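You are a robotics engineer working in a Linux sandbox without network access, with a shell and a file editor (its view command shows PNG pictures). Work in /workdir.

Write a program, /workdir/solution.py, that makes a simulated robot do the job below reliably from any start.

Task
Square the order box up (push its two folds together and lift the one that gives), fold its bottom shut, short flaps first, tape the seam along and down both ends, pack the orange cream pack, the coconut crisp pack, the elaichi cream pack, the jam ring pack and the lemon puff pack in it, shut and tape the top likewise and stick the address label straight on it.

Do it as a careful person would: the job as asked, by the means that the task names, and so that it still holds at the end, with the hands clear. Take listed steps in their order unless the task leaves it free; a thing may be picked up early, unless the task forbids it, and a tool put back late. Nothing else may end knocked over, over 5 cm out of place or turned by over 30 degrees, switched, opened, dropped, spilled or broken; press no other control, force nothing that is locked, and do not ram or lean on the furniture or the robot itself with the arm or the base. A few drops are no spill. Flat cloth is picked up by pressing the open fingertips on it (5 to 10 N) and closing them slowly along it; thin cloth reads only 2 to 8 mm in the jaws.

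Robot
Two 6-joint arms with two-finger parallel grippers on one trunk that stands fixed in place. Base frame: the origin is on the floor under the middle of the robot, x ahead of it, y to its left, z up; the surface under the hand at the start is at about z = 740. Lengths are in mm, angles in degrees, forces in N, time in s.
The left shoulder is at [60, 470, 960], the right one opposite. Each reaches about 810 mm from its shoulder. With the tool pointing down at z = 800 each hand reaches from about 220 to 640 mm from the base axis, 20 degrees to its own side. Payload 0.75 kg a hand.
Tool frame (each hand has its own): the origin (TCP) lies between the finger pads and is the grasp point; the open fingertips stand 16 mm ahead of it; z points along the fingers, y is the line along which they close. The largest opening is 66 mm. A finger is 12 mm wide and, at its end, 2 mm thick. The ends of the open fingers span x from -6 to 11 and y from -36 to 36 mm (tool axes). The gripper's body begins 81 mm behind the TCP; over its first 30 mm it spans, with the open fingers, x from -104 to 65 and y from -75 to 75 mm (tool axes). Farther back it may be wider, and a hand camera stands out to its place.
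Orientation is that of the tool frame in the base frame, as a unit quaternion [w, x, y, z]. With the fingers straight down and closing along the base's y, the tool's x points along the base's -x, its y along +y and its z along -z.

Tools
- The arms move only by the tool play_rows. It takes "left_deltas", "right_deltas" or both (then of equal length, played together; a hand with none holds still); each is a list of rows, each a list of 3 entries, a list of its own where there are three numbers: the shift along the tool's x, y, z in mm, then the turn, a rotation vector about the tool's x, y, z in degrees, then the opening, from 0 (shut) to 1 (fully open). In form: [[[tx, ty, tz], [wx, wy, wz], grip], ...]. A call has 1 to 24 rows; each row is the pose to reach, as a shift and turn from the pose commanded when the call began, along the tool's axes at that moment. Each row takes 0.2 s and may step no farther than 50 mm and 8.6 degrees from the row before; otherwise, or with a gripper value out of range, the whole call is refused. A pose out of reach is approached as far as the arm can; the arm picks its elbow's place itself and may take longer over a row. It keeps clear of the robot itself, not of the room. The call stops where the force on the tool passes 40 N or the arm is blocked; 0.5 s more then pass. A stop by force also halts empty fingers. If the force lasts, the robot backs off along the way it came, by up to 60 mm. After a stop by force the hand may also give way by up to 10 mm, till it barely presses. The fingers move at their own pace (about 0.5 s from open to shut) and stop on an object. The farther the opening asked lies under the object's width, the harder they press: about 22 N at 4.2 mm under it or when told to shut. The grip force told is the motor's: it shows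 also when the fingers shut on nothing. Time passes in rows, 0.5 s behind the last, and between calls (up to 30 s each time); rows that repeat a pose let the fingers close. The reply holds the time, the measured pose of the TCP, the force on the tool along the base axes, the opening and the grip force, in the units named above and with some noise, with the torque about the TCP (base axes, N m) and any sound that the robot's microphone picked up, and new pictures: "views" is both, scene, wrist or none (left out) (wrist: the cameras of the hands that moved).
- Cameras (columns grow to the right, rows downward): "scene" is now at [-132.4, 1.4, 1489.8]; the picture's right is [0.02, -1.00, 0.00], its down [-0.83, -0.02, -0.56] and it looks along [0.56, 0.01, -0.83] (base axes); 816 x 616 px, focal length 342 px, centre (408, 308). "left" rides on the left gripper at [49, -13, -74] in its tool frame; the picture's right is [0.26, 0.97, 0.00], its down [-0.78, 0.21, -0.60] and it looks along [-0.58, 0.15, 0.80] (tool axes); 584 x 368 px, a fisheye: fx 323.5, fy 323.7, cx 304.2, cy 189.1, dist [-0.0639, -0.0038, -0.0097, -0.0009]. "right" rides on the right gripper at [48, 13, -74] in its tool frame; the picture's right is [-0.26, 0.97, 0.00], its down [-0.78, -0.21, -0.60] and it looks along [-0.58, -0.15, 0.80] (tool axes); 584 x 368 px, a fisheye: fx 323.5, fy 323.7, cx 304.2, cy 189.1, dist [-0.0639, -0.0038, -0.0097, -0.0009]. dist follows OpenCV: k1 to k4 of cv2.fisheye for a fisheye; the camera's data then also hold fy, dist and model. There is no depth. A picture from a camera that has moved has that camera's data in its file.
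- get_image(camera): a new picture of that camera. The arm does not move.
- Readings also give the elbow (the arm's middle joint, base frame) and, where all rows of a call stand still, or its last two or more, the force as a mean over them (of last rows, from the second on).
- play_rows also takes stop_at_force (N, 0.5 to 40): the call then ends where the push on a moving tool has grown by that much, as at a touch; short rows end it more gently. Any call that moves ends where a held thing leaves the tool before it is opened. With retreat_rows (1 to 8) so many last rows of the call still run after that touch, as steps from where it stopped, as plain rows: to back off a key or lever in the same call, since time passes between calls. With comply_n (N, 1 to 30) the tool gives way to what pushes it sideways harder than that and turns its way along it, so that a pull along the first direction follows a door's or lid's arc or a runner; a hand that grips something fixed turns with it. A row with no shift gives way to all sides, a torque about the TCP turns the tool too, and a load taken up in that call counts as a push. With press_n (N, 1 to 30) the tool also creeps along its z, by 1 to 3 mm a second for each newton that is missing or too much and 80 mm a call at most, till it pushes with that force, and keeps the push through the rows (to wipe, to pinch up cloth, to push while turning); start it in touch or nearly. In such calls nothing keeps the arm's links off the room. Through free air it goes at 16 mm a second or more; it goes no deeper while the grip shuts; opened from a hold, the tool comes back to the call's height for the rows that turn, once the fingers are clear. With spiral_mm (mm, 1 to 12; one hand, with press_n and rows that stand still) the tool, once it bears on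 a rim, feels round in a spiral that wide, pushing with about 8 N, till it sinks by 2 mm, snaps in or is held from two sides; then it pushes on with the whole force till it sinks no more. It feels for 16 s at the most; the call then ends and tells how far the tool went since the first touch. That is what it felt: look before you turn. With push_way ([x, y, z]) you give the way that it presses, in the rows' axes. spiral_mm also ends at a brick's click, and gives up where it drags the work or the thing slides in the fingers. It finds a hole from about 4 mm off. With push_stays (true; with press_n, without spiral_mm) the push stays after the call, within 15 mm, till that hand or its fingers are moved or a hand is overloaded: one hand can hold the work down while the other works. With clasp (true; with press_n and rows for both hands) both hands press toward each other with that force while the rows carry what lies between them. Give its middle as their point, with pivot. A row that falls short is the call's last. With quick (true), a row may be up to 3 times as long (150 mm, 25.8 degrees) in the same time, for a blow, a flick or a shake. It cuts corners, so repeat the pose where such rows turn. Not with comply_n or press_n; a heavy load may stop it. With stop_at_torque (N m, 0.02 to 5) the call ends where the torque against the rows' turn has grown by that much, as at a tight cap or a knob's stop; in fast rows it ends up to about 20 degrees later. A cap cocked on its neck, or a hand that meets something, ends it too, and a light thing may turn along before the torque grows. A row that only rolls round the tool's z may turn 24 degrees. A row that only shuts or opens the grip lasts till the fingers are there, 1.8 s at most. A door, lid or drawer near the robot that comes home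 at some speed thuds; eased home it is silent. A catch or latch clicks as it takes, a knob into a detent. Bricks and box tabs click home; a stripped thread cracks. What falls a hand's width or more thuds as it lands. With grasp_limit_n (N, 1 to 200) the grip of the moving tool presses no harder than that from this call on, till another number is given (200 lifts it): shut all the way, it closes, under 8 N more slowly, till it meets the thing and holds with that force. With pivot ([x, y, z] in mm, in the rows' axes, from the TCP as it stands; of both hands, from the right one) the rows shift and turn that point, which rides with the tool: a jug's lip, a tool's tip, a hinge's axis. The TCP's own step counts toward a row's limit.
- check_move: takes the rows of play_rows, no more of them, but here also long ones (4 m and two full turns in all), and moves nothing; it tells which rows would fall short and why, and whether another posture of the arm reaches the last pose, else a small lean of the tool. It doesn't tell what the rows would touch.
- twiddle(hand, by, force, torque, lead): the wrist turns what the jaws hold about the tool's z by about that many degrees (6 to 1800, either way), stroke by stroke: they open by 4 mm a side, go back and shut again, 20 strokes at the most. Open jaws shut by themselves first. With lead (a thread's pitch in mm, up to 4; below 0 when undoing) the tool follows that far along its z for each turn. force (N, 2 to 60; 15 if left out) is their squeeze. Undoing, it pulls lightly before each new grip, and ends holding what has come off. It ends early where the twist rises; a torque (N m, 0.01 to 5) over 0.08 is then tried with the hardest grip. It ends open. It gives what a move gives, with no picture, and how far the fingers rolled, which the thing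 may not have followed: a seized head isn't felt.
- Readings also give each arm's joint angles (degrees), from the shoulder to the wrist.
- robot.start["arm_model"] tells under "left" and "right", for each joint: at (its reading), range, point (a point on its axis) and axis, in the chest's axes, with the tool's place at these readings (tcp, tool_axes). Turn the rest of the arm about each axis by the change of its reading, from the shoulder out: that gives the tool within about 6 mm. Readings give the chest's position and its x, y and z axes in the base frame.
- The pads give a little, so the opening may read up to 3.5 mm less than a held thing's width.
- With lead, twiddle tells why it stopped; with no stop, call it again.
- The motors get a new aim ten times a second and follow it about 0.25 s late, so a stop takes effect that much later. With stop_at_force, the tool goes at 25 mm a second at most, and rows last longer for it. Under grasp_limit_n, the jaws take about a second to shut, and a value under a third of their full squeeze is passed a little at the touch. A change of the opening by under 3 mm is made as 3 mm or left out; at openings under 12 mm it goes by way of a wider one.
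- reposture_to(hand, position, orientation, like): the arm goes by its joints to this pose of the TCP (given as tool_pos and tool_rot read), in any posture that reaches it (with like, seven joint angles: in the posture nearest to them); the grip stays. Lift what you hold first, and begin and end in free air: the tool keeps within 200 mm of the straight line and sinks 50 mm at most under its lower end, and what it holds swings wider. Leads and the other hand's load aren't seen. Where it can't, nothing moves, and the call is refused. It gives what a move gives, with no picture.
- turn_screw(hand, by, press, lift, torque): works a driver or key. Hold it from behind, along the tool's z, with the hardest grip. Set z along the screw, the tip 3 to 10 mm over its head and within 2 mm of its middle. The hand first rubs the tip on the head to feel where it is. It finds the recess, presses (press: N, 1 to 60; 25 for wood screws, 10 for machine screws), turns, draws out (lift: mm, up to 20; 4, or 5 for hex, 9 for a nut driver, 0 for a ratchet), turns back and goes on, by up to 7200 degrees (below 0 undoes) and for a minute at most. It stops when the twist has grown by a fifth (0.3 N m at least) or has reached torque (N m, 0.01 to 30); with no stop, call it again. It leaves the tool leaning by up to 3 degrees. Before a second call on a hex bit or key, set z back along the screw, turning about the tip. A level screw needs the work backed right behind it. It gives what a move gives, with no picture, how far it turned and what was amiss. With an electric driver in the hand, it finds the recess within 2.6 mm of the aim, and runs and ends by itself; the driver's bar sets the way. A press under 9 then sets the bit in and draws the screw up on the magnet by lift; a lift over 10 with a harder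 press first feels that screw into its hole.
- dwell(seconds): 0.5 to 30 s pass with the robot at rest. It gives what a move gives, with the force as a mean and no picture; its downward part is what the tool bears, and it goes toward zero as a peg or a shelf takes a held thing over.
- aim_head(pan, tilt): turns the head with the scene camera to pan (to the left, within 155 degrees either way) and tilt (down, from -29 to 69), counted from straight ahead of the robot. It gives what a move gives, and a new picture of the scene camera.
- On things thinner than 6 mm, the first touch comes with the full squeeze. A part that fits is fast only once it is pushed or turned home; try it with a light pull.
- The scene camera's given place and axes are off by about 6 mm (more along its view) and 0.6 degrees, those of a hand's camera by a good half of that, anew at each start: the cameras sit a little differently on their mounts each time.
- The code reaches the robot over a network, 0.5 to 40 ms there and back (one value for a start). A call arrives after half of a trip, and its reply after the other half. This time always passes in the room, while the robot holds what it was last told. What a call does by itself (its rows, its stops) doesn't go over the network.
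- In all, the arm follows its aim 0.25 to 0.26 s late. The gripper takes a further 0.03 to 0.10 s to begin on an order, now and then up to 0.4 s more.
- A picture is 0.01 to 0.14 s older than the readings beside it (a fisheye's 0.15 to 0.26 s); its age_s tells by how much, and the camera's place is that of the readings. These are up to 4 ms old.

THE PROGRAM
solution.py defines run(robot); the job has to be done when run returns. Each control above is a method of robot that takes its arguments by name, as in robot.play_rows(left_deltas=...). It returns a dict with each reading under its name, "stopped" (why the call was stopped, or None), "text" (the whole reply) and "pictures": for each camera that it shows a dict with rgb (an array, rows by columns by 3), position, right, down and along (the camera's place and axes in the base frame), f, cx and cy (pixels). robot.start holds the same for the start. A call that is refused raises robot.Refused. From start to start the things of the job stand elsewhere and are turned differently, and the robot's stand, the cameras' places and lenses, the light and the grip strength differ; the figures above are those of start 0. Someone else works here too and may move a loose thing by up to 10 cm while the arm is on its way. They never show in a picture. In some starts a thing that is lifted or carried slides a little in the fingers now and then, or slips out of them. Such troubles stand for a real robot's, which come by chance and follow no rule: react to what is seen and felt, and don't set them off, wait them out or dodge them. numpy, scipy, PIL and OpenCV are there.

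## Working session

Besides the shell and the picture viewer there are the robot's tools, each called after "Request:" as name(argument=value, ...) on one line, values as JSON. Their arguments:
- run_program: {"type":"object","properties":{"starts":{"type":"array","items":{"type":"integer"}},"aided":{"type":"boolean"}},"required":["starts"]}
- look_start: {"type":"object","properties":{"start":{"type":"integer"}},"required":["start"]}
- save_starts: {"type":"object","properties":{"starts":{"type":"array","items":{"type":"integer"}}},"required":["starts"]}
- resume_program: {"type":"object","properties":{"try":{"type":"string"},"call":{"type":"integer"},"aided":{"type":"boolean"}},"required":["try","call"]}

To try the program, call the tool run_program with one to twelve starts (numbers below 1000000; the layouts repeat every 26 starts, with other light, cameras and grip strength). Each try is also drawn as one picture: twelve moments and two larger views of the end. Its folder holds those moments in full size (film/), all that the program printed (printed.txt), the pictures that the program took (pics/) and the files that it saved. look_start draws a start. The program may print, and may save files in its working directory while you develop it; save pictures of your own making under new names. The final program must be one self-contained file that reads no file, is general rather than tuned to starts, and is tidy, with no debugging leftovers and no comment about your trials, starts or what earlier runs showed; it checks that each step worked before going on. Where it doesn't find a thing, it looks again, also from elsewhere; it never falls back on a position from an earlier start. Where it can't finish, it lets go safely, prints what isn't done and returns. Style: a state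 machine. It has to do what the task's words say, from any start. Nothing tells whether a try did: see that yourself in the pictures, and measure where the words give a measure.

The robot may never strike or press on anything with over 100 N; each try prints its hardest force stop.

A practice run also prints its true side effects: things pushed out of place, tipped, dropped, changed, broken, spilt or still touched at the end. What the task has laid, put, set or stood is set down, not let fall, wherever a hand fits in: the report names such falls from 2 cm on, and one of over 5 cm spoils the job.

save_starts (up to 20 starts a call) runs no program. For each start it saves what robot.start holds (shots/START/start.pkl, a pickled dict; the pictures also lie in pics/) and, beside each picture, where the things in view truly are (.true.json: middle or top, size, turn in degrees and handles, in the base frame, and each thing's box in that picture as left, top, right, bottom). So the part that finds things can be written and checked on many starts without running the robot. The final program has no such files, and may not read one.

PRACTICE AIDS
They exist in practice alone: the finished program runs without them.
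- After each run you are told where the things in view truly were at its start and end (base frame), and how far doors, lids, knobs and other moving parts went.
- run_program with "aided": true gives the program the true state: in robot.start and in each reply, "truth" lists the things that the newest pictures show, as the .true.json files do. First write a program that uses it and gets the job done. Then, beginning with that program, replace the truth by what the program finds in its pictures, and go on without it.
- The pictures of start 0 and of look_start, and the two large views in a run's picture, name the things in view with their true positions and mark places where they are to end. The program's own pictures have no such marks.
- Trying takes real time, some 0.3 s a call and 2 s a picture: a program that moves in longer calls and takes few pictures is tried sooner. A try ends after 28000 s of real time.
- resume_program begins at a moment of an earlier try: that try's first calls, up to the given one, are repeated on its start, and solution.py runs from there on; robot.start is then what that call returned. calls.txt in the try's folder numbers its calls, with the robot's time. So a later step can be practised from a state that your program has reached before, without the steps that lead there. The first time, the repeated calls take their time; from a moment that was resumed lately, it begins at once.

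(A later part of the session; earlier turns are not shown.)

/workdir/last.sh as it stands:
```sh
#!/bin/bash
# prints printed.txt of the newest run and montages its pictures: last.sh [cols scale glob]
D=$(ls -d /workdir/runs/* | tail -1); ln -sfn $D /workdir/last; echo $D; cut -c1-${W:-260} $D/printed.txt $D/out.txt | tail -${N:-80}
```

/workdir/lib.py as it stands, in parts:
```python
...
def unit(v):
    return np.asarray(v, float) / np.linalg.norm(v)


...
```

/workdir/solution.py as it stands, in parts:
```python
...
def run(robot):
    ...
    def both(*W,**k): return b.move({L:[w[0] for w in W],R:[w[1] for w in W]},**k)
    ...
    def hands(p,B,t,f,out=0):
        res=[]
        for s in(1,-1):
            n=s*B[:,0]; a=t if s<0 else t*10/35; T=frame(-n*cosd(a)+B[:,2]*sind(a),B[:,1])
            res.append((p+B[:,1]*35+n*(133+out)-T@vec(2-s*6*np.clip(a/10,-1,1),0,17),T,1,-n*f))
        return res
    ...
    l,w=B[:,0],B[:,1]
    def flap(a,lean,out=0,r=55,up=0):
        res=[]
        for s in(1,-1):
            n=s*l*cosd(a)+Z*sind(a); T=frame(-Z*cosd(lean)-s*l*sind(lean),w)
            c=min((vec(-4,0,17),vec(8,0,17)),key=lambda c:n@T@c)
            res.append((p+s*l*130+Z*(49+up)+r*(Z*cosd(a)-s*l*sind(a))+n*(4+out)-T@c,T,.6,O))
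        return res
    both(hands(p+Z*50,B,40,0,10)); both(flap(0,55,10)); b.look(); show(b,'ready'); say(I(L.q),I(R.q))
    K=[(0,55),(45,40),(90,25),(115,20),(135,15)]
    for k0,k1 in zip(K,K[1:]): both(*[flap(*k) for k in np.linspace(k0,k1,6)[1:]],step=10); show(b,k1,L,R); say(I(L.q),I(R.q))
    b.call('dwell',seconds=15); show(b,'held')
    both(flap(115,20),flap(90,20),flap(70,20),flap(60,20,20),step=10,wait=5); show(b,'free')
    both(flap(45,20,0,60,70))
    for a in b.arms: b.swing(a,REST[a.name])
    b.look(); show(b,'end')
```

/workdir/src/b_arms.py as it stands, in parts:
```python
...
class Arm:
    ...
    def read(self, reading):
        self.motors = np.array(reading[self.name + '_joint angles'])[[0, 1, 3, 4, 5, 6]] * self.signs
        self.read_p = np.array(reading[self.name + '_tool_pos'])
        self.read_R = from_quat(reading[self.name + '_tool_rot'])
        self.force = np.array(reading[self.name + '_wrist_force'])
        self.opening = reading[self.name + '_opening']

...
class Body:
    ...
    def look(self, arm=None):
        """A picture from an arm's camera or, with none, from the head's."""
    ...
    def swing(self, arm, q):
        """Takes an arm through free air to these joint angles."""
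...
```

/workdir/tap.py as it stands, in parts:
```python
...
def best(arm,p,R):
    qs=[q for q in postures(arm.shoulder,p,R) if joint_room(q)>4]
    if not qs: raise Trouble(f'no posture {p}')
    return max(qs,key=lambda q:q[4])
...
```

```bash
cd /workdir && cat src/a_geom.py src/b_arms.py src/c_calib.py
```

```text
import cv2
import numpy as np
from scipy.optimize import least_squares
from scipy.spatial.transform import Rotation

X, Y, Z = np.eye(3)
TABLE = 740.0


class Trouble(Exception):
    """A step did not give the result that it should have."""


# ---------------------------------------------------------------- geometry

def vec(*values):
    return np.array(values, float)


def unit(v):
    return np.asarray(v, float) / np.linalg.norm(v)


def sind(a):
    return np.sin(np.radians(a))


def cosd(a):
    return np.cos(np.radians(a))


def wrap(a, period=360.0):
    return (a + period / 2) % period - period / 2


def heading(v):
    return np.degrees(np.arctan2(v[1], v[0]))


def turn(v):
    """Rotation matrix of a rotation vector in degrees."""
    return cv2.Rodrigues(np.radians(np.asarray(v, float)))[0]


def turn_of(R):
    return np.degrees(Rotation.from_matrix(R).as_rotvec())


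def frame(z, y):
    """Tool axes from the way the fingers point and the line they close along."""
    z = unit(z)
    y = unit(y - z * (y @ z))
    return np.column_stack([np.cross(y, z), y, z])


def from_quat(q):
    return Rotation.from_quat([q[1], q[2], q[3], q[0]]).as_matrix()


def to_quat(R):
    x, y, z, w = Rotation.from_matrix(R).as_quat().tolist()
    return [w, x, y, z]


# -------------------------------------------------------------- kinematics
# Joints: waist, shoulder, elbow, forearm roll, wrist pitch, wrist roll.

UPPER_ARM, FOREARM, HAND, ELBOW_CRANK = 305.9, 300.0, 200.0, 11.25
JOINT_LOW = vec(-175, -104, 2, -175, -105, -175)
JOINT_HIGH = vec(175, 70, 178, 175, 126, 175)


def chain(shoulder, q):
    """Tool position and axes, and a point and the axis of each joint."""
    waist = turn(Z * q[0])
    elbow = shoulder + waist @ vec(sind(q[1] + ELBOW_CRANK), 0, cosd(q[1] + ELBOW_CRANK)) * UPPER_ARM
    fore = waist @ turn(Y * (q[1] + q[2] - 90))
    wrist = elbow + FOREARM * fore[:, 0]
    rolled = fore @ turn(X * q[3])
    hand = rolled @ turn(Y * q[4]) @ turn(X * q[5])
    R = np.column_stack([-hand[:, 2], hand[:, 1], hand[:, 0]])
    points = np.array([shoulder, shoulder, elbow, wrist, wrist, wrist])
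    axes = np.array([Z, waist[:, 1], waist[:, 1], fore[:, 0], rolled[:, 1], hand[:, 0]])
    return wrist + HAND * R[:, 2], R, points, axes


def jacobian(shoulder, q, at):
    """Shift of a point (mm) and turn (degrees) for a degree of each joint."""
    _, _, points, axes = chain(shoulder, q)
    return np.vstack([np.radians(np.cross(axes, at - points)).T, axes.T])


def postures(shoulder, p, R):
    """Both wrist postures that give a tool pose; none if it is out of reach."""
    w = p - HAND * R[:, 2] - shoulder
    d = np.linalg.norm(w)
    if not 60 < d < UPPER_ARM + FOREARM - 0.5:
        return []
    lift = np.degrees(np.arccos((UPPER_ARM ** 2 + d * d - FOREARM ** 2) / (2 * UPPER_ARM * d)))
    bend = np.degrees(np.arccos((d * d - UPPER_ARM ** 2 - FOREARM ** 2) / (2 * UPPER_ARM * FOREARM)))
    arm = [heading(w), np.degrees(np.arctan2(np.hypot(w[0], w[1]), w[2])) - lift - ELBOW_CRANK, bend + ELBOW_CRANK]
    fore = turn(Z * arm[0]) @ turn(Y * (arm[1] + arm[2] - 90))
    M = fore.T @ np.column_stack([R[:, 2], R[:, 1], -R[:, 0]])
    a, b, c = np.degrees([np.arctan2(M[1, 0], -M[2, 0]), np.arccos(np.clip(M[0, 0], -1, 1)),
                          np.arctan2(M[0, 1], M[0, 2])])
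    return [vec(*arm, a, b, c), vec(*arm, wrap(a + 180), -b, wrap(c + 180))]


def joint_room(q):
    """Degrees left to the nearest joint limit."""
    return min((q - JOINT_LOW).min(), (JOINT_HIGH - q).min())


# ----------------------------------------------------------------- cameras

class View:
    """A picture with the pose and the lens of the camera that took it."""

    def __init__(self, picture):
        self.rgb = picture['rgb']
        self.p = np.array(picture['position'], float)
        u, _, vt = np.linalg.svd(np.column_stack([picture['right'], picture['down'], picture['along']]))
        self.R = u @ vt
        self.focal = vec(picture['f'], picture.get('fy', picture['f']))
        self.centre = vec(picture['cx'], picture['cy'])
        self.dist = picture.get('dist')

    def _stretch(self, angle):
        a2, k = angle * angle, self.dist
        return 1 + a2 * (k[0] + a2 * (k[1] + a2 * (k[2] + a2 * k[3])))

    def pixel(self, points):
        q = (np.asarray(points, float) - self.p) @ self.R
        if self.dist is None:
            return q[..., :2] / np.maximum(q[..., 2:], 1.0) * self.focal + self.centre
        r = np.hypot(q[..., 0], q[..., 1]) + 1e-9
        angle = np.arctan2(r, q[..., 2])
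        scale = angle * self._stretch(np.minimum(angle, 1.15)) / r
        return q[..., :2] * scale[..., None] * self.focal + self.centre

    def ray(self, pixels):
        m = (np.asarray(pixels, float) - self.centre) / self.focal
        if self.dist is None:
            q = np.concatenate([m, np.ones_like(m[..., :1])], -1)
        else:
            r = np.linalg.norm(m, axis=-1, keepdims=True) + 1e-9
            angle = r
            for _ in range(10):
                angle = r / self._stretch(np.minimum(angle, 1.15))
            q = np.concatenate([m / r * np.sin(angle), np.cos(angle)], -1)
        q = q @ self.R.T
        return q / np.linalg.norm(q, axis=-1, keepdims=True)

    def on_level(self, pixels, z):
        d = self.ray(pixels)
        return self.p + d * (z - self.p[2]) / d[..., 2:]


# -------------------------------------------------------------------- arms

TIP = 16.0                                              # fingertips ahead of the TCP
SAG = vec(0, 0.15, -0.10, 0, 0, 0)                      # motors rest this far off their aim ...
SAG_PER_NM = vec(0, 0.145, 0.155, 0.45, 0.30, 0.5)      # ... and this much more under load
GIVE_PER_NM = vec(0.8, 0.21, 0.25, 0.9, 0.45, 4.5)       # what they give to a push on the tool
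DRAG = vec(0.08, 0.20, 0.14, 0.17, 0.25, 0.30)          # friction makes them trail by this ...
DRAG_PER_NM = vec(0, 0.085, 0.105, 0.40, 0.05, 0.3)     # ... and by this much more under load


class Arm:
    """One arm. Poses are true ones: joint offsets, sag and friction are allowed for here."""

    def __init__(self, name, reading):
        self.name = name
        self.side = 1 if name == 'left' else -1
        self.signs = vec(-1, 1, 1, -1, 1, -1) if name == 'left' else np.ones(6)
        self.shoulder = np.array(reading['chest position']) + reading['arm_model'][name]['point'][1]
        self.offset = np.zeros(6)
        self.mount = (np.zeros(3), np.eye(3))
        self.way = np.zeros(6)
        self.load = (0.0, np.zeros(3))
        self.push = np.zeros(3)
        self.contact = TIP * Z
        self.read(reading)
        self.grip = min(1.0, self.opening / 66)
        self.aim = (self.read_p, self.read_R)
        self.goal_q = self.q

    def read(self, reading):
        self.motors = np.array(reading[self.name + '_joint angles'])[[0, 1, 3, 4, 5, 6]] * self.signs
        self.read_p = np.array(reading[self.name + '_tool_pos'])
        self.read_R = from_quat(reading[self.name + '_tool_rot'])
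        self.force = np.array(reading[self.name + '_wrist_force'])
        self.opening = reading[self.name + '_opening']

    @property
    def q(self):
        return self.motors + self.offset

    @property
    def pose(self):
        """Where the tool is."""
        p, R = chain(self.shoulder, self.q)[:2]
        p0, R0 = chain(self.shoulder, self.motors)[:2]
        return self.read_p + p - p0, R @ R0.T @ self.read_R

    @property
    def goal(self):
        """Where the tool was last sent."""
        return chain(self.shoulder, self.goal_q)[:2]

    @property
    def lag(self):
        """How far the tool is held off its goal."""
        return self.pose[0] - self.goal[0]

    def solve(self, p, R, near=None):
        """The joint angles for a pose that lie nearest to the given ones."""
        near = self.goal_q if near is None else near
        found = postures(self.shoulder, p, R)
        if not found:
            raise Trouble(f'the {self.name} arm cannot reach {np.round(p)}')
        return min(found, key=lambda q: np.abs(q - near).sum())

    def torque(self, q):
        """What the weight of the arm and its load puts on each joint (N m)."""
        p, R, points, axes = chain(self.shoulder, q)
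        shoulder, elbow, wrist = points[1:4]
        weights = [((shoulder + elbow) / 2, 7.8, 2), (elbow + 0.35 * (wrist - elbow), 3.1, 3),
                   (elbow + 0.8 * (wrist - elbow), 3.9, 4), (wrist + 40 * R[:, 2], 1.2, 5),
                   (wrist + 100 * R[:, 2] - 10 * R[:, 0], 6.4, 6), (p + R @ self.load[1], self.load[0], 6)]
        torque = np.zeros(6)
        for at, newtons, joints in weights:
            torque[:joints] += newtons / 1000 * (np.cross(at - points, -Z) * axes).sum(1)[:joints]
        return torque

    def give(self, q):
        """How the joints yield (degrees) to a newton along each axis at the point of contact."""
        p, R, points, axes = chain(self.shoulder, q)
        return GIVE_PER_NM[:, None] * np.cross(axes, p + R @ self.contact - points) / 1000

    @property
    def felt(self):
        """The force with which the tool pushes, from how far the joints are held off their aim."""
        give, off = self.give(self.q), self.q - self.goal_q
        trust = 1 / vec(0.1, 0.2, 0.2, 0.3, 0.25, 0.5)
        return self.push - np.linalg.lstsq(give * trust[:, None], off * trust, rcond=None)[0]

    def command(self, q, way, push):
        """The pose to command so that the joints, moving this way, rest at q and push with this force."""
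        torque = self.torque(q)
        lead = (DRAG + DRAG_PER_NM * np.abs(torque)) * way - SAG - SAG_PER_NM * torque + self.give(q) @ push
        return chain(self.shoulder, q - self.offset + lead)[:2]

    def plan(self, path):
        """Rows (joints, way, commanded pose, grip, push) along a path of (position, axes, grip, push)."""
        q, way, rows = self.goal_q, self.way, []
        for p, R, grip, push in path:
            new = self.solve(p, R, q)
            if joint_room(new - self.offset) < 1 or np.abs(new - q).max() > 22:
                raise Trouble(f'the {self.name} arm has no posture for {np.round(p)}')
            q, way = new, np.clip(way + (new - q) / 0.15, -1, 1)
            rows.append((q, way, self.command(q, way, push), grip, push))
        return rows


class Body:
    """The robot: both arms and the cameras."""

    def __init__(self, robot):
        self.robot = robot
        self.left, self.right = self.arms = Arm('left', robot.start), Arm('right', robot.start)
        self.head_shift, self.head_turn = np.zeros(3), np.eye(3)

    def call(self, name, **arguments):
        try:
            reply = getattr(self.robot, name)(**arguments)
        except self.robot.Refused as refusal:
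            raise Trouble(f'{name} was refused: {refusal}') from None
        if 'left_tool_pos' in reply:
            for arm in self.arms:
                arm.read(reply)
        return reply

    def look(self, arm=None):
        """A picture from an arm's camera or, with none, from the head's."""
        name = arm.name if arm else 'scene'
        self.call('dwell', seconds=0.5)
        view = View(self.call('get_image', camera=name)['pictures'][name])
        view.arm = arm
        if arm is None:
            view.p, view.R = view.p + self.head_shift, self.head_turn @ view.R
        else:
            p, view.tool = arm.pose
            to_true = view.tool @ arm.read_R.T
            view.p = p + to_true @ (view.p - arm.read_p) + view.tool @ arm.mount[0]
            view.R = view.tool @ arm.mount[1] @ arm.read_R.T @ view.R
            view.q = arm.q
        return view

    def swing(self, arm, q):
        """Takes an arm through free air to these joint angles."""
        way = np.clip(arm.way + (q - arm.q) / 0.15, -1, 1)
        p, R = arm.command(q, way, np.zeros(3))
        like = np.insert((q - arm.offset) * arm.signs, 2, 0.0)
        reply = self.call('reposture_to', hand=arm.name, position=p.tolist(), orientation=to_quat(R),
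                          like=like.tolist())
        arm.goal_q, arm.way, arm.aim, arm.push = q, way, (p, R), np.zeros(3)
        if reply['stopped']:
            arm.goal_q, arm.aim = arm.q, (arm.read_p, arm.read_R)
            raise Trouble(f'the {arm.name} arm was stopped on its way')

    def move(self, routes, step=30.0, spin=6.0, wait=0, **options):
        """Moves arms in step along their lists of (position, axes, grip, push); None keeps a value.

        Returns why the move was stopped, or None."""
        paths = {arm: [(*arm.goal, arm.grip, arm.push)] for arm in routes}
        for i in range(max(map(len, routes.values()))):
            legs, count = {}, 1
            for arm, route in routes.items():
                old = paths[arm][-1]
                new = tuple(route[min(i, len(route) - 1)]) + (None,) * 3
                p, R, grip, push = (was if now is None else now for was, now in zip(old, new))
                shift, twist, more = p - old[0], turn_of(old[1].T @ R), push - old[3]
                legs[arm] = (old, shift, twist, grip, more)
                count = max(count, np.linalg.norm(shift) / step + np.linalg.norm(more) / 3,
                            np.linalg.norm(twist) / spin + np.linalg.norm(more) / 10)
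            count = int(np.ceil(count - 1e-6))
            for arm, (old, shift, twist, grip, more) in legs.items():
                paths[arm] += [(old[0] + shift * k / count, old[1] @ turn(twist * k / count), grip,
                                old[3] + more * k / count) for k in range(1, count + 1)]
        plans = {arm: arm.plan(path[1:] + path[-1:] * wait) for arm, path in paths.items()}
        for first in range(0, len(next(iter(plans.values()))), 24):
            stopped = self._play({arm: rows[first:first + 24] for arm, rows in plans.items()}, options)
            if stopped:
                return stopped
        return None

    def _play(self, plans, options):
        deltas = {arm.name + '_deltas': [[(arm.aim[1].T @ (p - arm.aim[0])).tolist(),
                                          turn_of(arm.aim[1].T @ R).tolist(), float(grip)]
                                         for _, _, (p, R), grip, _ in rows] for arm, rows in plans.items()}
        reply = self.call('play_rows', **deltas, **options)
        stopped = reply['stopped']
        for arm, rows in plans.items():
            if stopped:
                _, arm.way, _, arm.grip, _ = min(rows, key=lambda row: np.abs(row[0] - arm.q).sum())
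                arm.goal_q, arm.aim, arm.push = arm.q, (arm.read_p, arm.read_R), np.zeros(3)
            else:
                arm.goal_q, arm.way, arm.aim, arm.grip, arm.push = rows[-1]
        for arm in plans:
            if any(key.startswith(arm.name + ' hand out of reach') for key in reply):
                arm.goal_q, arm.aim = arm.q, arm.command(arm.q, arm.way, arm.push)
                raise Trouble(f'the {arm.name} arm fell short of its path')
        return stopped

    def go(self, arm, *route, **options):
        return self.move({arm: route}, **options)


# ------------------------------------------------------------- calibration

LABEL_LEVEL = TABLE + 75
REST = {'left': vec(14, -29, 110, 0, 99, 14), 'right': vec(-14, -29, 110, 0, 99, -14)}
SURVEY = {'left': [(-30, -22, 123, -6, 63, -62), (-57, -10, 104, 20, 69, -150), (-43, 35, 35, 11, 64, -135),
                   (-44, 38, 70, 17, 112, -45), (-18, 4, 132, 140, 27, -24), (-66, 19, 115, 68, 68, 120),
                   (-37, 18, 70, 14, 60, 89), (2, 8, 120, -72, 57, 30)],
          'right': [(21, -24, 126, 35, 44, 23), (18, 10, 117, 79, 33, -17), (36, 52, 60, 92, 38, -20),
                    (50, 58, 25, -16, 77, 20), (74, 60, 37, -72, 102, -25), (72, 21, 92, -28, 36, -3),
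                    (18, 7, 87, -6, 42, -150), (7, 29, 72, 51, 89, 19)]}


def finger_mask(views):
    """True where the pictures of one hand show the room and not its own fingers."""
    bright = np.percentile([view.rgb.max(2) for view in views], 70, axis=0)
    return cv2.erode((bright > 0.5 * np.median(bright[:120, 200:400])).astype(np.uint8), np.ones((9, 9))) > 0


def match_features(views, masks):
    """Each view's key points, and the pairs of them that look alike in two views."""
    sift = cv2.SIFT_create(1500, contrastThreshold=0.012)
    pixels, looks, pairs = [], [], {}
    for view, mask in zip(views, masks):
        keys, look = sift.detectAndCompute(cv2.cvtColor(view.rgb, cv2.COLOR_RGB2GRAY), mask)
        if look is None or len(keys) < 10:
            raise Trouble('a camera shows nothing')
        pixels.append(np.array([key.pt for key in keys]) - 0.25)
        looks.append(np.sqrt(look / look.sum(1, keepdims=True)))
    for i in range(len(views)):
        for j in range(i):
            likeness = looks[i] @ looks[j].T
            rows, best = np.arange(len(likeness)), likeness.argmax(1)
            first = likeness[rows, best]
            mutual = likeness.max(0)[best] == first
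            likeness[rows, best] = 0
            good = mutual & (1 - first < 0.6 * (1 - likeness.max(1)))
            pairs[i, j] = np.column_stack([rows[good], best[good]])
    return pixels, pairs


def triangulate(origins, rays):
    across = np.eye(3) - rays[:, :, None] * rays[:, None, :]
    return np.linalg.solve(across.sum(0) + 1e-9 * np.eye(3), np.einsum('nij,nj->i', across, origins))


def landmarks(views, pixels, pairs, gate):
    """Points seen in several views whose rays meet within the gate (degrees), and their sightings."""
    rays = [view.ray(p) for view, p in zip(views, pixels)]
    groups = {}
    for (i, j), found in pairs.items():
        normal = np.cross(views[j].p - views[i].p, rays[i][found[:, 0]])
        miss = np.abs((normal * rays[j][found[:, 1]]).sum(1)) / np.linalg.norm(normal, axis=1)
        for a, b in found[miss < sind(gate)].tolist():
            one, other = groups.get((i, a), {i: a}), groups.get((j, b), {j: b})
            if not one.keys() & other.keys():
                joined = {**one, **other}
                groups.update({key: joined for key in joined.items()})
    points, sightings = [], []
    for group in {id(group): group for group in groups.values()}.values():
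        origins = np.array([views[i].p for i in group])
        ways = np.array([rays[i][k] for i, k in group.items()])
        if len(group) < (3 if gate > 1 else 2) or np.ptp(ways, axis=0).max() < 0.12:
            continue
        point = triangulate(origins, ways)
        cosine = ((point - origins) * ways).sum(1) / np.linalg.norm(point - origins, axis=1)
        if cosine.min() > cosd(gate) and TABLE - 30 < point[2] < TABLE + 350 and 150 < point[0] < 1100:
            sightings += [(i, len(points), *pixels[i][k]) for i, k in group.items()]
            points.append(point)
    return np.array(points), np.array(sightings)


def adjust(views, shifts, prior, points, sightings, on_label):
    """Bundle adjustment; moves the views and returns their summed shifts and each sighting's miss."""
    seen_by, which = sightings[:, :2].astype(int).T
    count = len(views)
    for _ in range(8):
        miss, by_point = np.zeros((len(which), 2)), np.zeros((len(which), 2, 3))
        for i, view in enumerate(views):
            own = seen_by == i
            at = view.pixel(points[which[own]])
            miss[own] = at - sightings[own, 2:]
            by_point[own] = np.stack([view.pixel(points[which[own]] + 0.01 * e) - at for e in np.eye(3)], 2) * 100
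        lever = points[which] - np.array([view.p for view in views])[seen_by]
        by_view = np.concatenate([-by_point, np.radians(np.cross(by_point, lever[:, None]))], 2)
        size = np.linalg.norm(miss, axis=1)
        weight = 2 / (1 + (size / max(0.5, 1.5 * np.median(size))) ** 2)
        view_rows = np.zeros((len(which), 2, count, 6))
        view_rows[np.arange(len(which)), :, seen_by] = by_view
        view_rows = view_rows.reshape(len(which), 2, -1)
        full = np.concatenate([by_point, view_rows, miss[..., None]], 2) * np.sqrt(weight)[:, None, None]
        blocks = np.zeros((len(points), 3, full.shape[2]))
        np.add.at(blocks, which, np.einsum('nai,naj->nij', full[..., :3], full))
        blocks[on_label, 2, 2] += 0.3
        blocks[on_label, 2, -1] += 0.3 * np.clip(points[on_label, 2] - LABEL_LEVEL, -5, 5)
        solved = np.linalg.solve(blocks[..., :3] + 1e-4 * np.eye(3), blocks[..., 3:])
        flat = full[..., 3:].reshape(2 * len(which), -1)
        normal = flat.T @ flat - blocks[..., 3:].reshape(-1, 6 * count + 1).T @ solved.reshape(-1, 6 * count + 1)
        change = -np.linalg.solve(normal[:-1, :-1] + prior, normal[:-1, -1] + prior @ shifts)
        points = points - solved @ np.append(change, 1)
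        shifts = shifts + change
        for view, step in zip(views, change.reshape(-1, 6)):
            view.p, view.R = view.p + step[:3], turn(step[3:]) @ view.R
    return shifts, size


def calibrate(body, views, label):
    """Finds the joint offsets and how the cameras sit from overlapping pictures of the table."""
    for arm in body.arms:
        arm.clear = finger_mask([view for view in views if view.arm is arm])
    spread = np.concatenate([vec(1, 1, 1, 2.5, 1.5, 1.5, 2.5, 2.5, 2.5, 0.35, 0.35, 0.35)] * 2
                            + [vec(6, 6, 8, 0.6, 0.6, 0.6)]) ** 2
    model, loose = np.zeros((6 * len(views), 30)), np.eye(6 * len(views)) * 1e-3
    for i, view in enumerate(views):
        rows = slice(6 * i, 6 * i + 6)
        if view.arm is None:
            model[rows, 24:] = np.eye(6)
        else:
            first = 12 * body.arms.index(view.arm)
            joints = jacobian(view.arm.shoulder, view.q, view.p)
            model[rows, first:first + 12] = np.hstack([joints, np.kron(np.eye(2), view.tool)])
            loose[rows, rows] += joints * vec(0.03, 0.03, 0.03, 0.05, 0.05, 0.05) ** 2 @ joints.T
    prior = np.linalg.inv(model * spread @ model.T + loose)
    pixels, pairs = match_features(views, [view.arm and view.arm.clear.astype(np.uint8) for view in views])
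    shifts = np.zeros(6 * len(views))
    for gate in (5.0, 1.5, 0.5, 0.4):
        points, sightings = landmarks(views, pixels, pairs, gate)
        if len(points) < 40:
            raise Trouble('too few landmarks to calibrate on')
        on_label = (np.abs(points - label) < (45, 30, 8)).all(1) & (gate < 1)
        shifts, miss = adjust(views, shifts, prior, points, sightings, on_label)
    found = spread * (model.T @ prior @ shifts)
    for arm, own in zip(body.arms, found[:24].reshape(2, 12)):
        arm.offset, arm.goal_q = arm.offset + own[:6], arm.goal_q + own[:6]
        arm.mount = (arm.mount[0] + own[6:9], turn(own[9:]) @ arm.mount[1])
    body.head_shift, body.head_turn = body.head_shift + found[24:27], turn(found[27:]) @ body.head_turn
    return np.bincount(sightings[miss < 1.5, 0].astype(int), minlength=len(views))
```

```bash
cd /workdir; for r in 024 028 030; do echo "=== $r"; cat runs/${r}_start1/solution.py; done; cat runs/036_start1/out.txt
```

```text
=== 024
import sys; sys.path.insert(0,'/workdir')
from tap import *
def run(robot):
    b=restore(robot,'020_start1',63); L,R=b.arms; O=np.zeros(3); VERB[0]=False
    def both(*W,**k): b.move({L:[w[0] for w in W],R:[w[1] for w in W]},**k)
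    def show(t=''):
        n=b.robot.now; say(b.robot.n,t,armstr(L),armstr(R),[n[k]['now'] for k in('left wall','right wall') if k in n][:1],n.get('order box',{}).get('centre'),n.get('order box',{}).get('tilt'))
    c,yaw=vec(414,95,740),2; ex,ey,_=turn(Z*yaw).T
    RL=lambda a: frame(-Z*cosd(a)-ey*sind(a),-ex); RR=lambda a: frame(-Z*cosd(a)+ey*sind(a),ex)
    def at(th,f,s=0,aL=0,aR=0,dz=0,out=0):
        p=c+ey*(130-s); d=-ey*(260+180*cosd(th))+Z*176*(sind(th)-sind(2)); u=unit(d); k=8+4*sind(th)+out
        return tip(p+ey*k+Z*3,RL(aL),.8,ey*(u@ey)*f),tip(p+d-ey*k+Z*(3+dz),RR(aR),.8,-u*f)
    def sweep(a0,a1,**k):
        n=int(max(abs(a1[0]-a0[0])/3,abs(a1[2]-a0[2])/10))+2; both(*[at(*v) for v in np.linspace(a0,a1,n)[1:]],**k); show(a1[:2])
    both(at(2,0,out=10),step=10); both(at(2,0),at(2,5),step=5); both(at(2,15),at(5,15),wait=2); show()
    K=[(5,15,0,0,0,0),(10,12,0,0,0,0),(20,7,0,0,0,0),(40,4,0,10,0,-3),(55,4,0,15,0,-6),(55,4,140,15,0,-6),(70,4,140,30,0,-8),(80,4,140,40,-5,-8),(90,4,140,46,-10,-8)]
    for k0,k1 in zip(K,K[1:]): sweep(k0,k1)
    b.look(); show()
    k=K[-1]
    for k1 in((80,2,140,46,-5,-8),(70,1,140,46,0,-8),(60,0,140,46,0,-8),(50,0,140,46,0,-8),(90,4,140,46,-10,-8),(97,4,140,46,-15,-8),(104,4,140,46,-20,-8),(90,2,140,46,-10,-8),(80,1,140,46,-5,-8),(70,0,140,46,0,-8),(55,0,140,46,0,-8)):
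        sweep(k,k1); k=k1
    b.call('dwell',seconds=10); show()
=== 028
import sys; sys.path.insert(0,'/workdir')
from tap import *
def run(robot):
    b=restore(robot,'024_start1',76); L,R=b.arms; O=np.zeros(3); VERB[0]=False
    def ang():
        n=b.robot.now; return [n[k]['now'] for k in('left wall','right wall') if k in n][0]
    def show(t=''):
        n=b.robot.now; say(b.robot.n,t,armstr(R),ang(),n.get('order box',{}).get('centre'),n.get('order box',{}).get('tilt'))
    yaw=2; ex,ey,_=turn(Z*yaw).T
    RR=lambda a: frame(-Z*cosd(a)+ey*sind(a),ex)
    def at(th,f,out=0):
        w=-ey*cosd(th)+Z*sind(th); n=-ey*sind(th)-Z*cosd(th)
        a=np.interp(th,(70,90,105,135),(0,-10,-10,5)); Rr=RR(a)
        p=B+170*w+n*(4+out+10*np.tan(np.radians(max(0,101-a-th))))
        return (p-Rr@vec(8,0,17),Rr,.8,-w*f-n*min(f,1.5))
    def sweep(a0,a1,**k):
        n=int(abs(a1[0]-a0[0])/3)+2; b.go(R,*[at(*v) for v in np.linspace(a0,a1,n)[1:]],**k); show(a1[:2])
    c=vec(*b.robot.now['order box']['centre']); c[2]=744; B=c-ey*130
    b.go(R,at(92,8)); show()
    p,Rl=L.goal; b.go(L,(p+ey*20+Z*20,Rl,None,O),(p+ey*120+Z*150,Rl)); b.swing(L,REST['left']); show()
    th=92
    for top in(125,135,145):
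        if top>125:
            c=vec(*b.robot.now['order box']['centre']); c[2]=744; B=c-ey*130
            if th<70: break
            b.go(R,at(th,0,15),at(th,0,0),at(th,6),step=8); show()
        sweep((th,8),(105,6)); sweep((105,6),(115,4)); sweep((115,4),(top,2)); b.call('dwell',seconds=12); show('held')
        sweep((top,2),(105,2)); sweep((105,2),(90,2)); sweep((90,0,0),(75,0,5)); b.go(R,at(75,0,30),wait=5); show('free')
        b.call('dwell',seconds=5); b.look(); show('10s'); th=ang()
=== 030
import sys; sys.path.insert(0,'/workdir')
from tap import *
def run(robot):
    b=restore(robot,'028_start1',79); L,R=b.arms; O=np.zeros(3); VERB[0]=False
    def ang():
        n=b.robot.now; return [n[k]['now'] for k in('left wall','right wall') if k in n][0]
    def show(t=''):
        n=b.robot.now; say(b.robot.n,t,armstr(L),ang(),n.get('order box',{}).get('centre'),n.get('order box',{}).get('tilt'))
    yaw=2; ex,ey,_=turn(Z*yaw).T; RL=frame(-Z*cosd(22)-ey*sind(22),-ex)
    def at(th,f,up=0):
        w=-ey*cosd(th)+Z*sind(th)
        return (A-ey*50+180*w+Z*(4+up)-RL@vec(-4,0,17),RL,.8,-Z*f+ey*min(f,1.5)*(th<100))
    def sweep(a0,a1,**k):
        n=int(abs(a1[0]-a0[0])/3)+2; b.go(L,*[at(*v) for v in np.linspace(a0,a1,n)[1:]],**k); show(a1[:2])
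    th=91
    for top in(125,135,145):
        c=vec(*b.robot.now['order box']['centre']); c[2]=744; A=c+ey*130
        if top==125: b.swing(L,best(L,*at(th,0,50)[:2]))
        if th<70: break
        b.go(L,at(th,0,15),at(th,0,0),at(th,6),step=8); show()
        if top==125:
            p,Rr=R.goal; b.go(R,(p-ey*20,Rr,None,O),(p-ey*100+Z*100,Rr)); b.swing(R,REST['right']); show()
        sweep((th,6),(105,6)); sweep((105,6),(115,5)); sweep((115,5),(top,4)); b.call('dwell',seconds=12); show('held')
        sweep((top,4),(105,5)); sweep((105,5),(90,5)); b.go(L,at(90,0,0),at(90,0,20),step=5,wait=5); show('free')
        b.call('dwell',seconds=5); b.look(); show('10s'); th=ang()
(-21 25 116 79 -68 140)
(8 25 114 -92 -79 42)
109 clasp L(415 109 844) lag(-1 -1 0) push(-1 -5 1) F(-1 8 1) o53 R(425 -190 846) lag(-1 2 -2) push(-1 6 3) F(-1 -7 0) o53 box(424 -41 834) l92/2 w/88 h/0 e12 lw=81 rw=81
110 (0 0) L(399 110 869) lag(-1 -2 -1) push(-1 -5 2) F(3 6 -4) o53 R(410 -188 874) lag(0 2 0) push(-1 6 1) F(2 -5 -2) o53 box(408 -40 861) l92/2 w/88 h/1 e13 lw=81 rw=81
(-26 36 115 70 -68 152) (13 35 116 -85 -76 30)
111 (30 0) L(396 95 941) lag(1 0 1) push(-1 -6 0) F(-1 7 -1) o53 R(405 -202 942) lag(-3 3 -1) push(1 7 2) F(3 -6 -2) o53 box(399 -54 930) l91/2 w/62 h/-28 e9 lw=84 rw=83
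(-27 29 113 70 -70 115) (11 27 116 -88 -83 67)
112 (60 0) L(399 94 935) lag(-2 -1 -2) push(0 -7 1) F(-1 6 0) o53 R(414 -203 939) lag(-1 2 1) push(0 7 0) F(2 -5 2) o53 box(400 -54 927) l92/-0 w/34 h/-56 e6 lw=86 rw=86
(-28 32 114 65 -74 90) (11 30 116 -83 -85 93)
113 (90 0) L(395 94 900) lag(-3 -1 0) push(1 -7 0) F(-2 8 0) o53 R(412 -203 902) lag(0 1 2) push(0 7 -1) F(0 -7 0) o53 box(393 -55 896) l93/-0 w/4 h/-86 e5 lw=86 rw=86
(-28 37 114 63 -76 65) (11 36 116 -83 -86 117)
114 (90 20) L(338 89 898) lag(0 0 -2) push(2 -5 2) F(0 5 -4) o53 R(453 -184 900) lag(-5 5 0) push(0 7 -1) F(0 -6 2) o53 box(387 -52 893) l111/-0 w/3 h/-87 e20 lw=75 rw=75
(-37 32 129 45 -76 77) (12 43 100 -87 -88 128)
115 (90 40) L(298 70 899) lag(3 2 -1) push(4 -6 1) F(-2 3 -6) o53 R(490 -153 899) lag(-6 5 -1) push(-2 6 -1) F(0 -5 3) o53 box(386 -42 895) l127/1 w/5 h/-85 e28 lw=64 rw=64
(-50 30 136 23 -77 84) (14 51 82 -89 -89 138)
116 (90 62) L(269 34 899) lag(11 5 -1) push(4 -4 1) F(-4 4 2) o53 R(510 -101 898) lag(-14 13 -2) push(-1 4 0) F(-2 -3 0) o53 box(380 -33 887) l148/0 w/4 h/-86 e36 lw=49 rw=49
(-66 30 134 -4 -74 91) (19 62 59 -91 -91 151)
117 (90 62) L(273 35 888) lag(16 6 3) push(2 -3 -1) F(-1 2 2) o53 R(504 -93 884) lag(-20 20 -1) push(0 2 -1) F(-4 -2 2) o53 box(382 -31 883) l153/-4 w/-1 h/-86 e37 lw=47 rw=47
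(-66 34 133 -5 -77 91) (20 63 58 -91 -91 149)
```

View /workdir/start0/pics/000_scene.png

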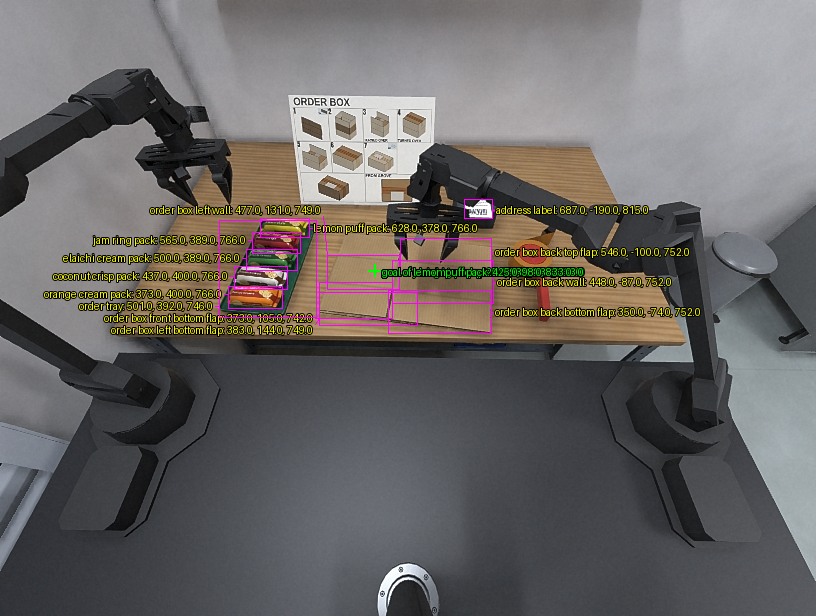

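```bash
cd /workdir && python - <<'E'
s=open('solution.py').read()
s=s.replace("both(hands(p+Z*50,B,40,0,10)); both(flap(0,55,10)); b.look()","both(hands(p+Z*30,B,40,0,25))\n    for a,t in zip(b.arms,flap(0,25,15,65)): b.swing(a,best(a,t[0]+unit(t[0]-p)*30,t[1]))\n    both(flap(0,25,15,65)); b.look()")
s=s.replace("K=[(0,55),(45,40),(90,25),(115,20),(135,15)]","K=[(0,25,0,65),(45,25,0,60),(90,25,0,55),(115,20,0,55),(135,15,0,55)]")
open('solution.py','w').write(s)
E
python dry.py 030_start1 104; tail -12 tmp/dry/out.txt | cut -c1-200
```

```text
dry ok, 67 s, joint room 12
(-71 10 91 12 57 -29) (24 33 54 24 101 72)
124 (45, 25, 0, 60) L(291 -15 989) lag(1 -3 -4) push(-4 9 5) F(2 0 -1) o40 R(431 -160 996) lag(-2 1 5) push(2 2 -4) F(1 -1 0) o40 box(421 -41 834) l92/-0 w/90 h/-0 e1 lw=91 rw=91
(-68 21 79 10 58 -25) (30 28 65 24 92 76)
125 (90, 25, 0, 55) L(308 -29 946) lag(0 2 -11) push(-2 4 8) F(2 0 -1) o40 R(413 -141 946) lag(-2 0 -9) push(-1 -2 7) F(1 -1 0) o40 box(421 -41 834) l92/-0 w/90 h/-0 e1 lw=91 rw=91
(-67 27 77 11 54 -25) (33 30 72 25 84 75)
126 (115, 20, 0, 55) L(307 -31 928) lag(1 -1 -5) push(-3 5 5) F(2 0 -1) o40 R(414 -144 922) lag(-2 -1 -9) push(-1 -1 8) F(1 -1 0) o40 box(421 -41 834) l92/-0 w/90 h/-0 e1 lw=91 rw=91
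(-66 31 73 8 58 -23) (35 30 75 20 80 77)
127 (135, 15, 0, 55) L(301 -25 911) lag(0 -1 -5) push(-2 4 5) F(2 0 -1) o40 R(420 -150 906) lag(-2 -1 -9) push(-1 -1 8) F(1 -1 0) o40 box(421 -41 834) l92/-0 w/90 h/-0 e1 lw=91 rw=91
(-66 33 72 5 62 -22) (36 30 77 15 76 78)
128 held box(421 -41 834) l92/-0 w/90 h/-0 e1 lw=91 rw=91
129 free box(421 -41 834) l92/-0 w/90 h/-0 e1 lw=91 rw=91
134 end box(421 -41 834) l92/-0 w/90 h/-0 e1 lw=91 rw=91
```

Request:
resume_program(try="030_start1", call=104, aided=true)

```text
start 1: the program ran to its end; ended at 247 s after 30 calls; force stops 0; side effects: none; picture: runs/037_start1/film.png
truly, at the start (base frame, mm): order box middle [421.0, 104.0, 742.0], turned -84.0 degrees; orange cream pack middle [313.0, 355.0, 766.0], turned -84.0 degrees; order box inside top [374.0, 99.0, 833.0], turned -84.0 degrees; coconut crisp pack middle [376.0, 367.0, 766.0], turned -87.0 degrees; elaichi cream pack middle [440.0, 367.0, 766.0], turned -83.0 degrees; jam ring pack middle [503.0, 379.0, 766.0], turned -86.0 degrees; lemon puff pack middle [568.0, 379.0, 766.0], turned -84.0 degrees; address label middle [637.0, -190.0, 815.0], turned -90.0 degrees; order box back bottom flap middle [340.0, -85.0, 752.0], turned to 0.0 degrees (shut 90.0, open 0.0); order box back wall middle [438.0, -75.0, 752.0], turned to 178.0 degrees (shut 90.0, open 0.0); order box front bottom flap middle [322.0, 94.0, 742.0], turned to 0.0 degrees (shut 90.0, open 0.0); order box left bottom flap middle [322.0, 135.0, 749.0], turned to 0.0 degrees (shut 90.0, open 0.0); order box left wall middle [417.0, 144.0, 749.0], turned to 2.0 degrees (shut 90.0, open 0.0); order tray middle [440.0, 370.0, 746.0], turned -85.0 degrees; order box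 back top flap middle [537.0, -65.0, 752.0], turned to 0.0 degrees (shut 90.0, open 0.0); order box front top flap middle [519.0, 114.0, 742.0], turned to 0.0 degrees (shut 90.0, open 0.0)
truly, at the end (base frame, mm): order box middle [421.0, -133.0, 742.0], turned -55.0 degrees; orange cream pack middle [313.0, 355.0, 766.0], turned -84.0 degrees; coconut crisp pack middle [376.0, 367.0, 766.0], turned -87.0 degrees; elaichi cream pack middle [440.0, 367.0, 766.0], turned -83.0 degrees; jam ring pack middle [503.0, 379.0, 766.0], turned -86.0 degrees; lemon puff pack middle [568.0, 379.0, 766.0], turned -84.0 degrees; address label middle [637.0, -190.0, 815.0], turned -90.0 degrees; order box right bottom flap middle [403.0, -270.0, 830.0], turned to 0.3 degrees (shut 90.0, open 0.0); red tape gun middle [426.0, -336.0, 769.0], turned -12.0 degrees; order box back bottom flap middle [307.0, -140.0, 917.0], turned to -0.3 degrees (shut 90.0, open 0.0); order tray middle [440.0, 370.0, 746.0], turned -85.0 degrees
truly, parts that move: order box back bottom flap turns from 90 (shut) to 0 (open) degrees: 0 at the start, -0.3 to 0 on the way, -0.3 at the end; order box back wall turns from 90 (shut) to 0 (open) degrees: 178 at the start, 45 to 178 on the way, 70.6 at the end; order box front bottom flap turns from 90 (shut) to 0 (open) degrees: 0 at the start, 0 to 0.1 on the way, 0.1 at the end; order box left bottom flap turns from 90 (shut) to 0 (open) degrees: 0 at the start, 0 to 2.8 on the way, 1.3 at the end; order box left wall turns from 90 (shut) to 0 (open) degrees: 2 at the start, 2 to 135 on the way, 109.4 at the end; order box back top flap turns from 90 (shut) to 0 (open) degrees: 0 at the start, 0 to 0 on the way, 0 at the end; order box front top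 flap turns from 90 (shut) to 0 (open) degrees: 0 at the start, 0 to 5.3 on the way, 1 at the end; order box right wall turns from 90 (shut) to 0 (open) degrees: 90.9 at the start, 85.7 to 135 on the way, 109.4 at the end
```

```bash
cd /workdir && ./last.sh | grep -v '^(' | cut -c1-260
```

```text
/workdir/runs/037_start1
109 clasp L(412 107 869) lag(-2 -2 0) push(0 -6 0) F(-3 10 4) o66 R(428 -190 869) lag(0 0 0) push(-1 7 0) F(-3 -9 6) o66 box(422 -41 834) l92/-0 w/90 h/-0 e1 lw=90 rw=90
110 (0 0) L(396 109 893) lag(-1 -1 -2) push(-1 -6 2) F(2 6 -4) o66 R(412 -188 895) lag(-1 2 0) push(-1 7 0) F(4 -5 -3) o66 box(407 -40 859) l91/-0 w/90 h/0 e1 lw=90 rw=90
111 (30 0) L(401 96 960) lag(0 0 -1) push(-1 -7 1) F(0 7 -3) o66 R(413 -202 958) lag(-3 3 -1) push(1 7 0) F(3 -5 -3) o66 box(393 -53 926) l91/-0 w/60 h/-30 e1 lw=90 rw=90
112 (60 0) L(408 90 948) lag(-2 -1 -1) push(-1 -6 1) F(-2 7 0) o66 R(420 -209 943) lag(-2 2 -1) push(-1 6 2) F(0 -6 -3) o66 box(432 -57 894) l92/0 w/75 h/-15 e1 lw=90 rw=90
113 (90 0) L(402 84 903) lag(-3 -3 -1) push(0 -5 2) F(-3 8 1) o66 R(415 -216 906) lag(0 -1 0) push(-1 8 0) F(-3 -8 0) o66 box(428 -60 848) l92/2 w/84 h/-6 e5 lw=86 rw=86
114 (90 20) L(333 72 904) lag(-8 -6 0) push(4 -4 2) F(-2 3 -4) o66 R(450 -196 910) lag(-5 6 3) push(-1 6 -2) F(-1 -5 2) o66 box(404 -71 841) l108/-1 w/85 h/-5 e30 lbf=3 lw=114 rw=114
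115 (90 42) L(283 47 900) lag(2 0 1) push(3 -2 0) F(-3 4 1) o66 R(481 -157 905) lag(-10 12 2) push(-1 4 -2) F(-4 -5 2) o66 box(404 -85 843) l123/-7 w/79 h/-9 e33 ftf=4 lbf=3 lw=130 rw=130
116 (90 42) L(284 48 885) lag(4 1 1) push(3 -3 1) F(-2 4 0) o66 R(476 -151 893) lag(-15 19 5) push(1 3 -2) F(-1 -3 6) o66 box(400 -81 838) l123/-6 w/80 h/-8 e38 ftf=5 lbf=2 lw=135 rtf=-2 rw=135
117 free box(398 -96 822) l123/-8 w/82 h/-0 e25 lw=118 rw=118
123 ready box(402 -102 827) l126/-5 w/84 h/-2 e20 lw=109 rw=109
124 (45, 25, 0, 60) L(289 -13 995) lag(0 -1 2) push(0 -1 -2) F(-1 3 -1) o40 R(433 -161 992) lag(0 0 0) push(0 0 0) F(6 3 2) o40 box(402 -102 827) l126/-5 w/84 h/-2 e20 lw=109 rw=109
125 (90, 25, 0, 55) L(308 -30 956) lag(0 1 0) push(1 -1 0) F(1 -1 2) o40 R(414 -142 956) lag(-1 0 0) push(0 0 -1) F(2 1 2) o40 box(402 -102 827) l126/-5 w/84 h/-2 e20 lw=109 rw=109
126 (115, 20, 0, 55) L(307 -30 936) lag(1 -1 3) push(-1 1 -1) F(-3 2 0) o40 R(413 -140 933) lag(-3 3 1) push(1 0 -1) F(-1 0 5) o40 box(400 -100 825) l126/-6 w/84 h/-2 e22 lw=111 rw=111
127 (135, 15, 0, 55) L(300 -25 923) lag(-1 -2 6) push(1 -2 -4) F(-3 6 4) o40 R(405 -128 924) lag(-17 21 9) push(6 -3 -8) F(-6 4 13) o40 box(394 -93 820) l126/-7 w/83 h/-1 e27 lw=117 rw=117
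128 held box(393 -94 819) l126/-7 w/82 h/-2 e28 lw=117 rw=117
129 free box(401 -104 827) l126/-5 w/84 h/-2 e21 lw=109 rw=109
134 end box(411 -111 825) l120/-10 w/80 h/3 e13 
```

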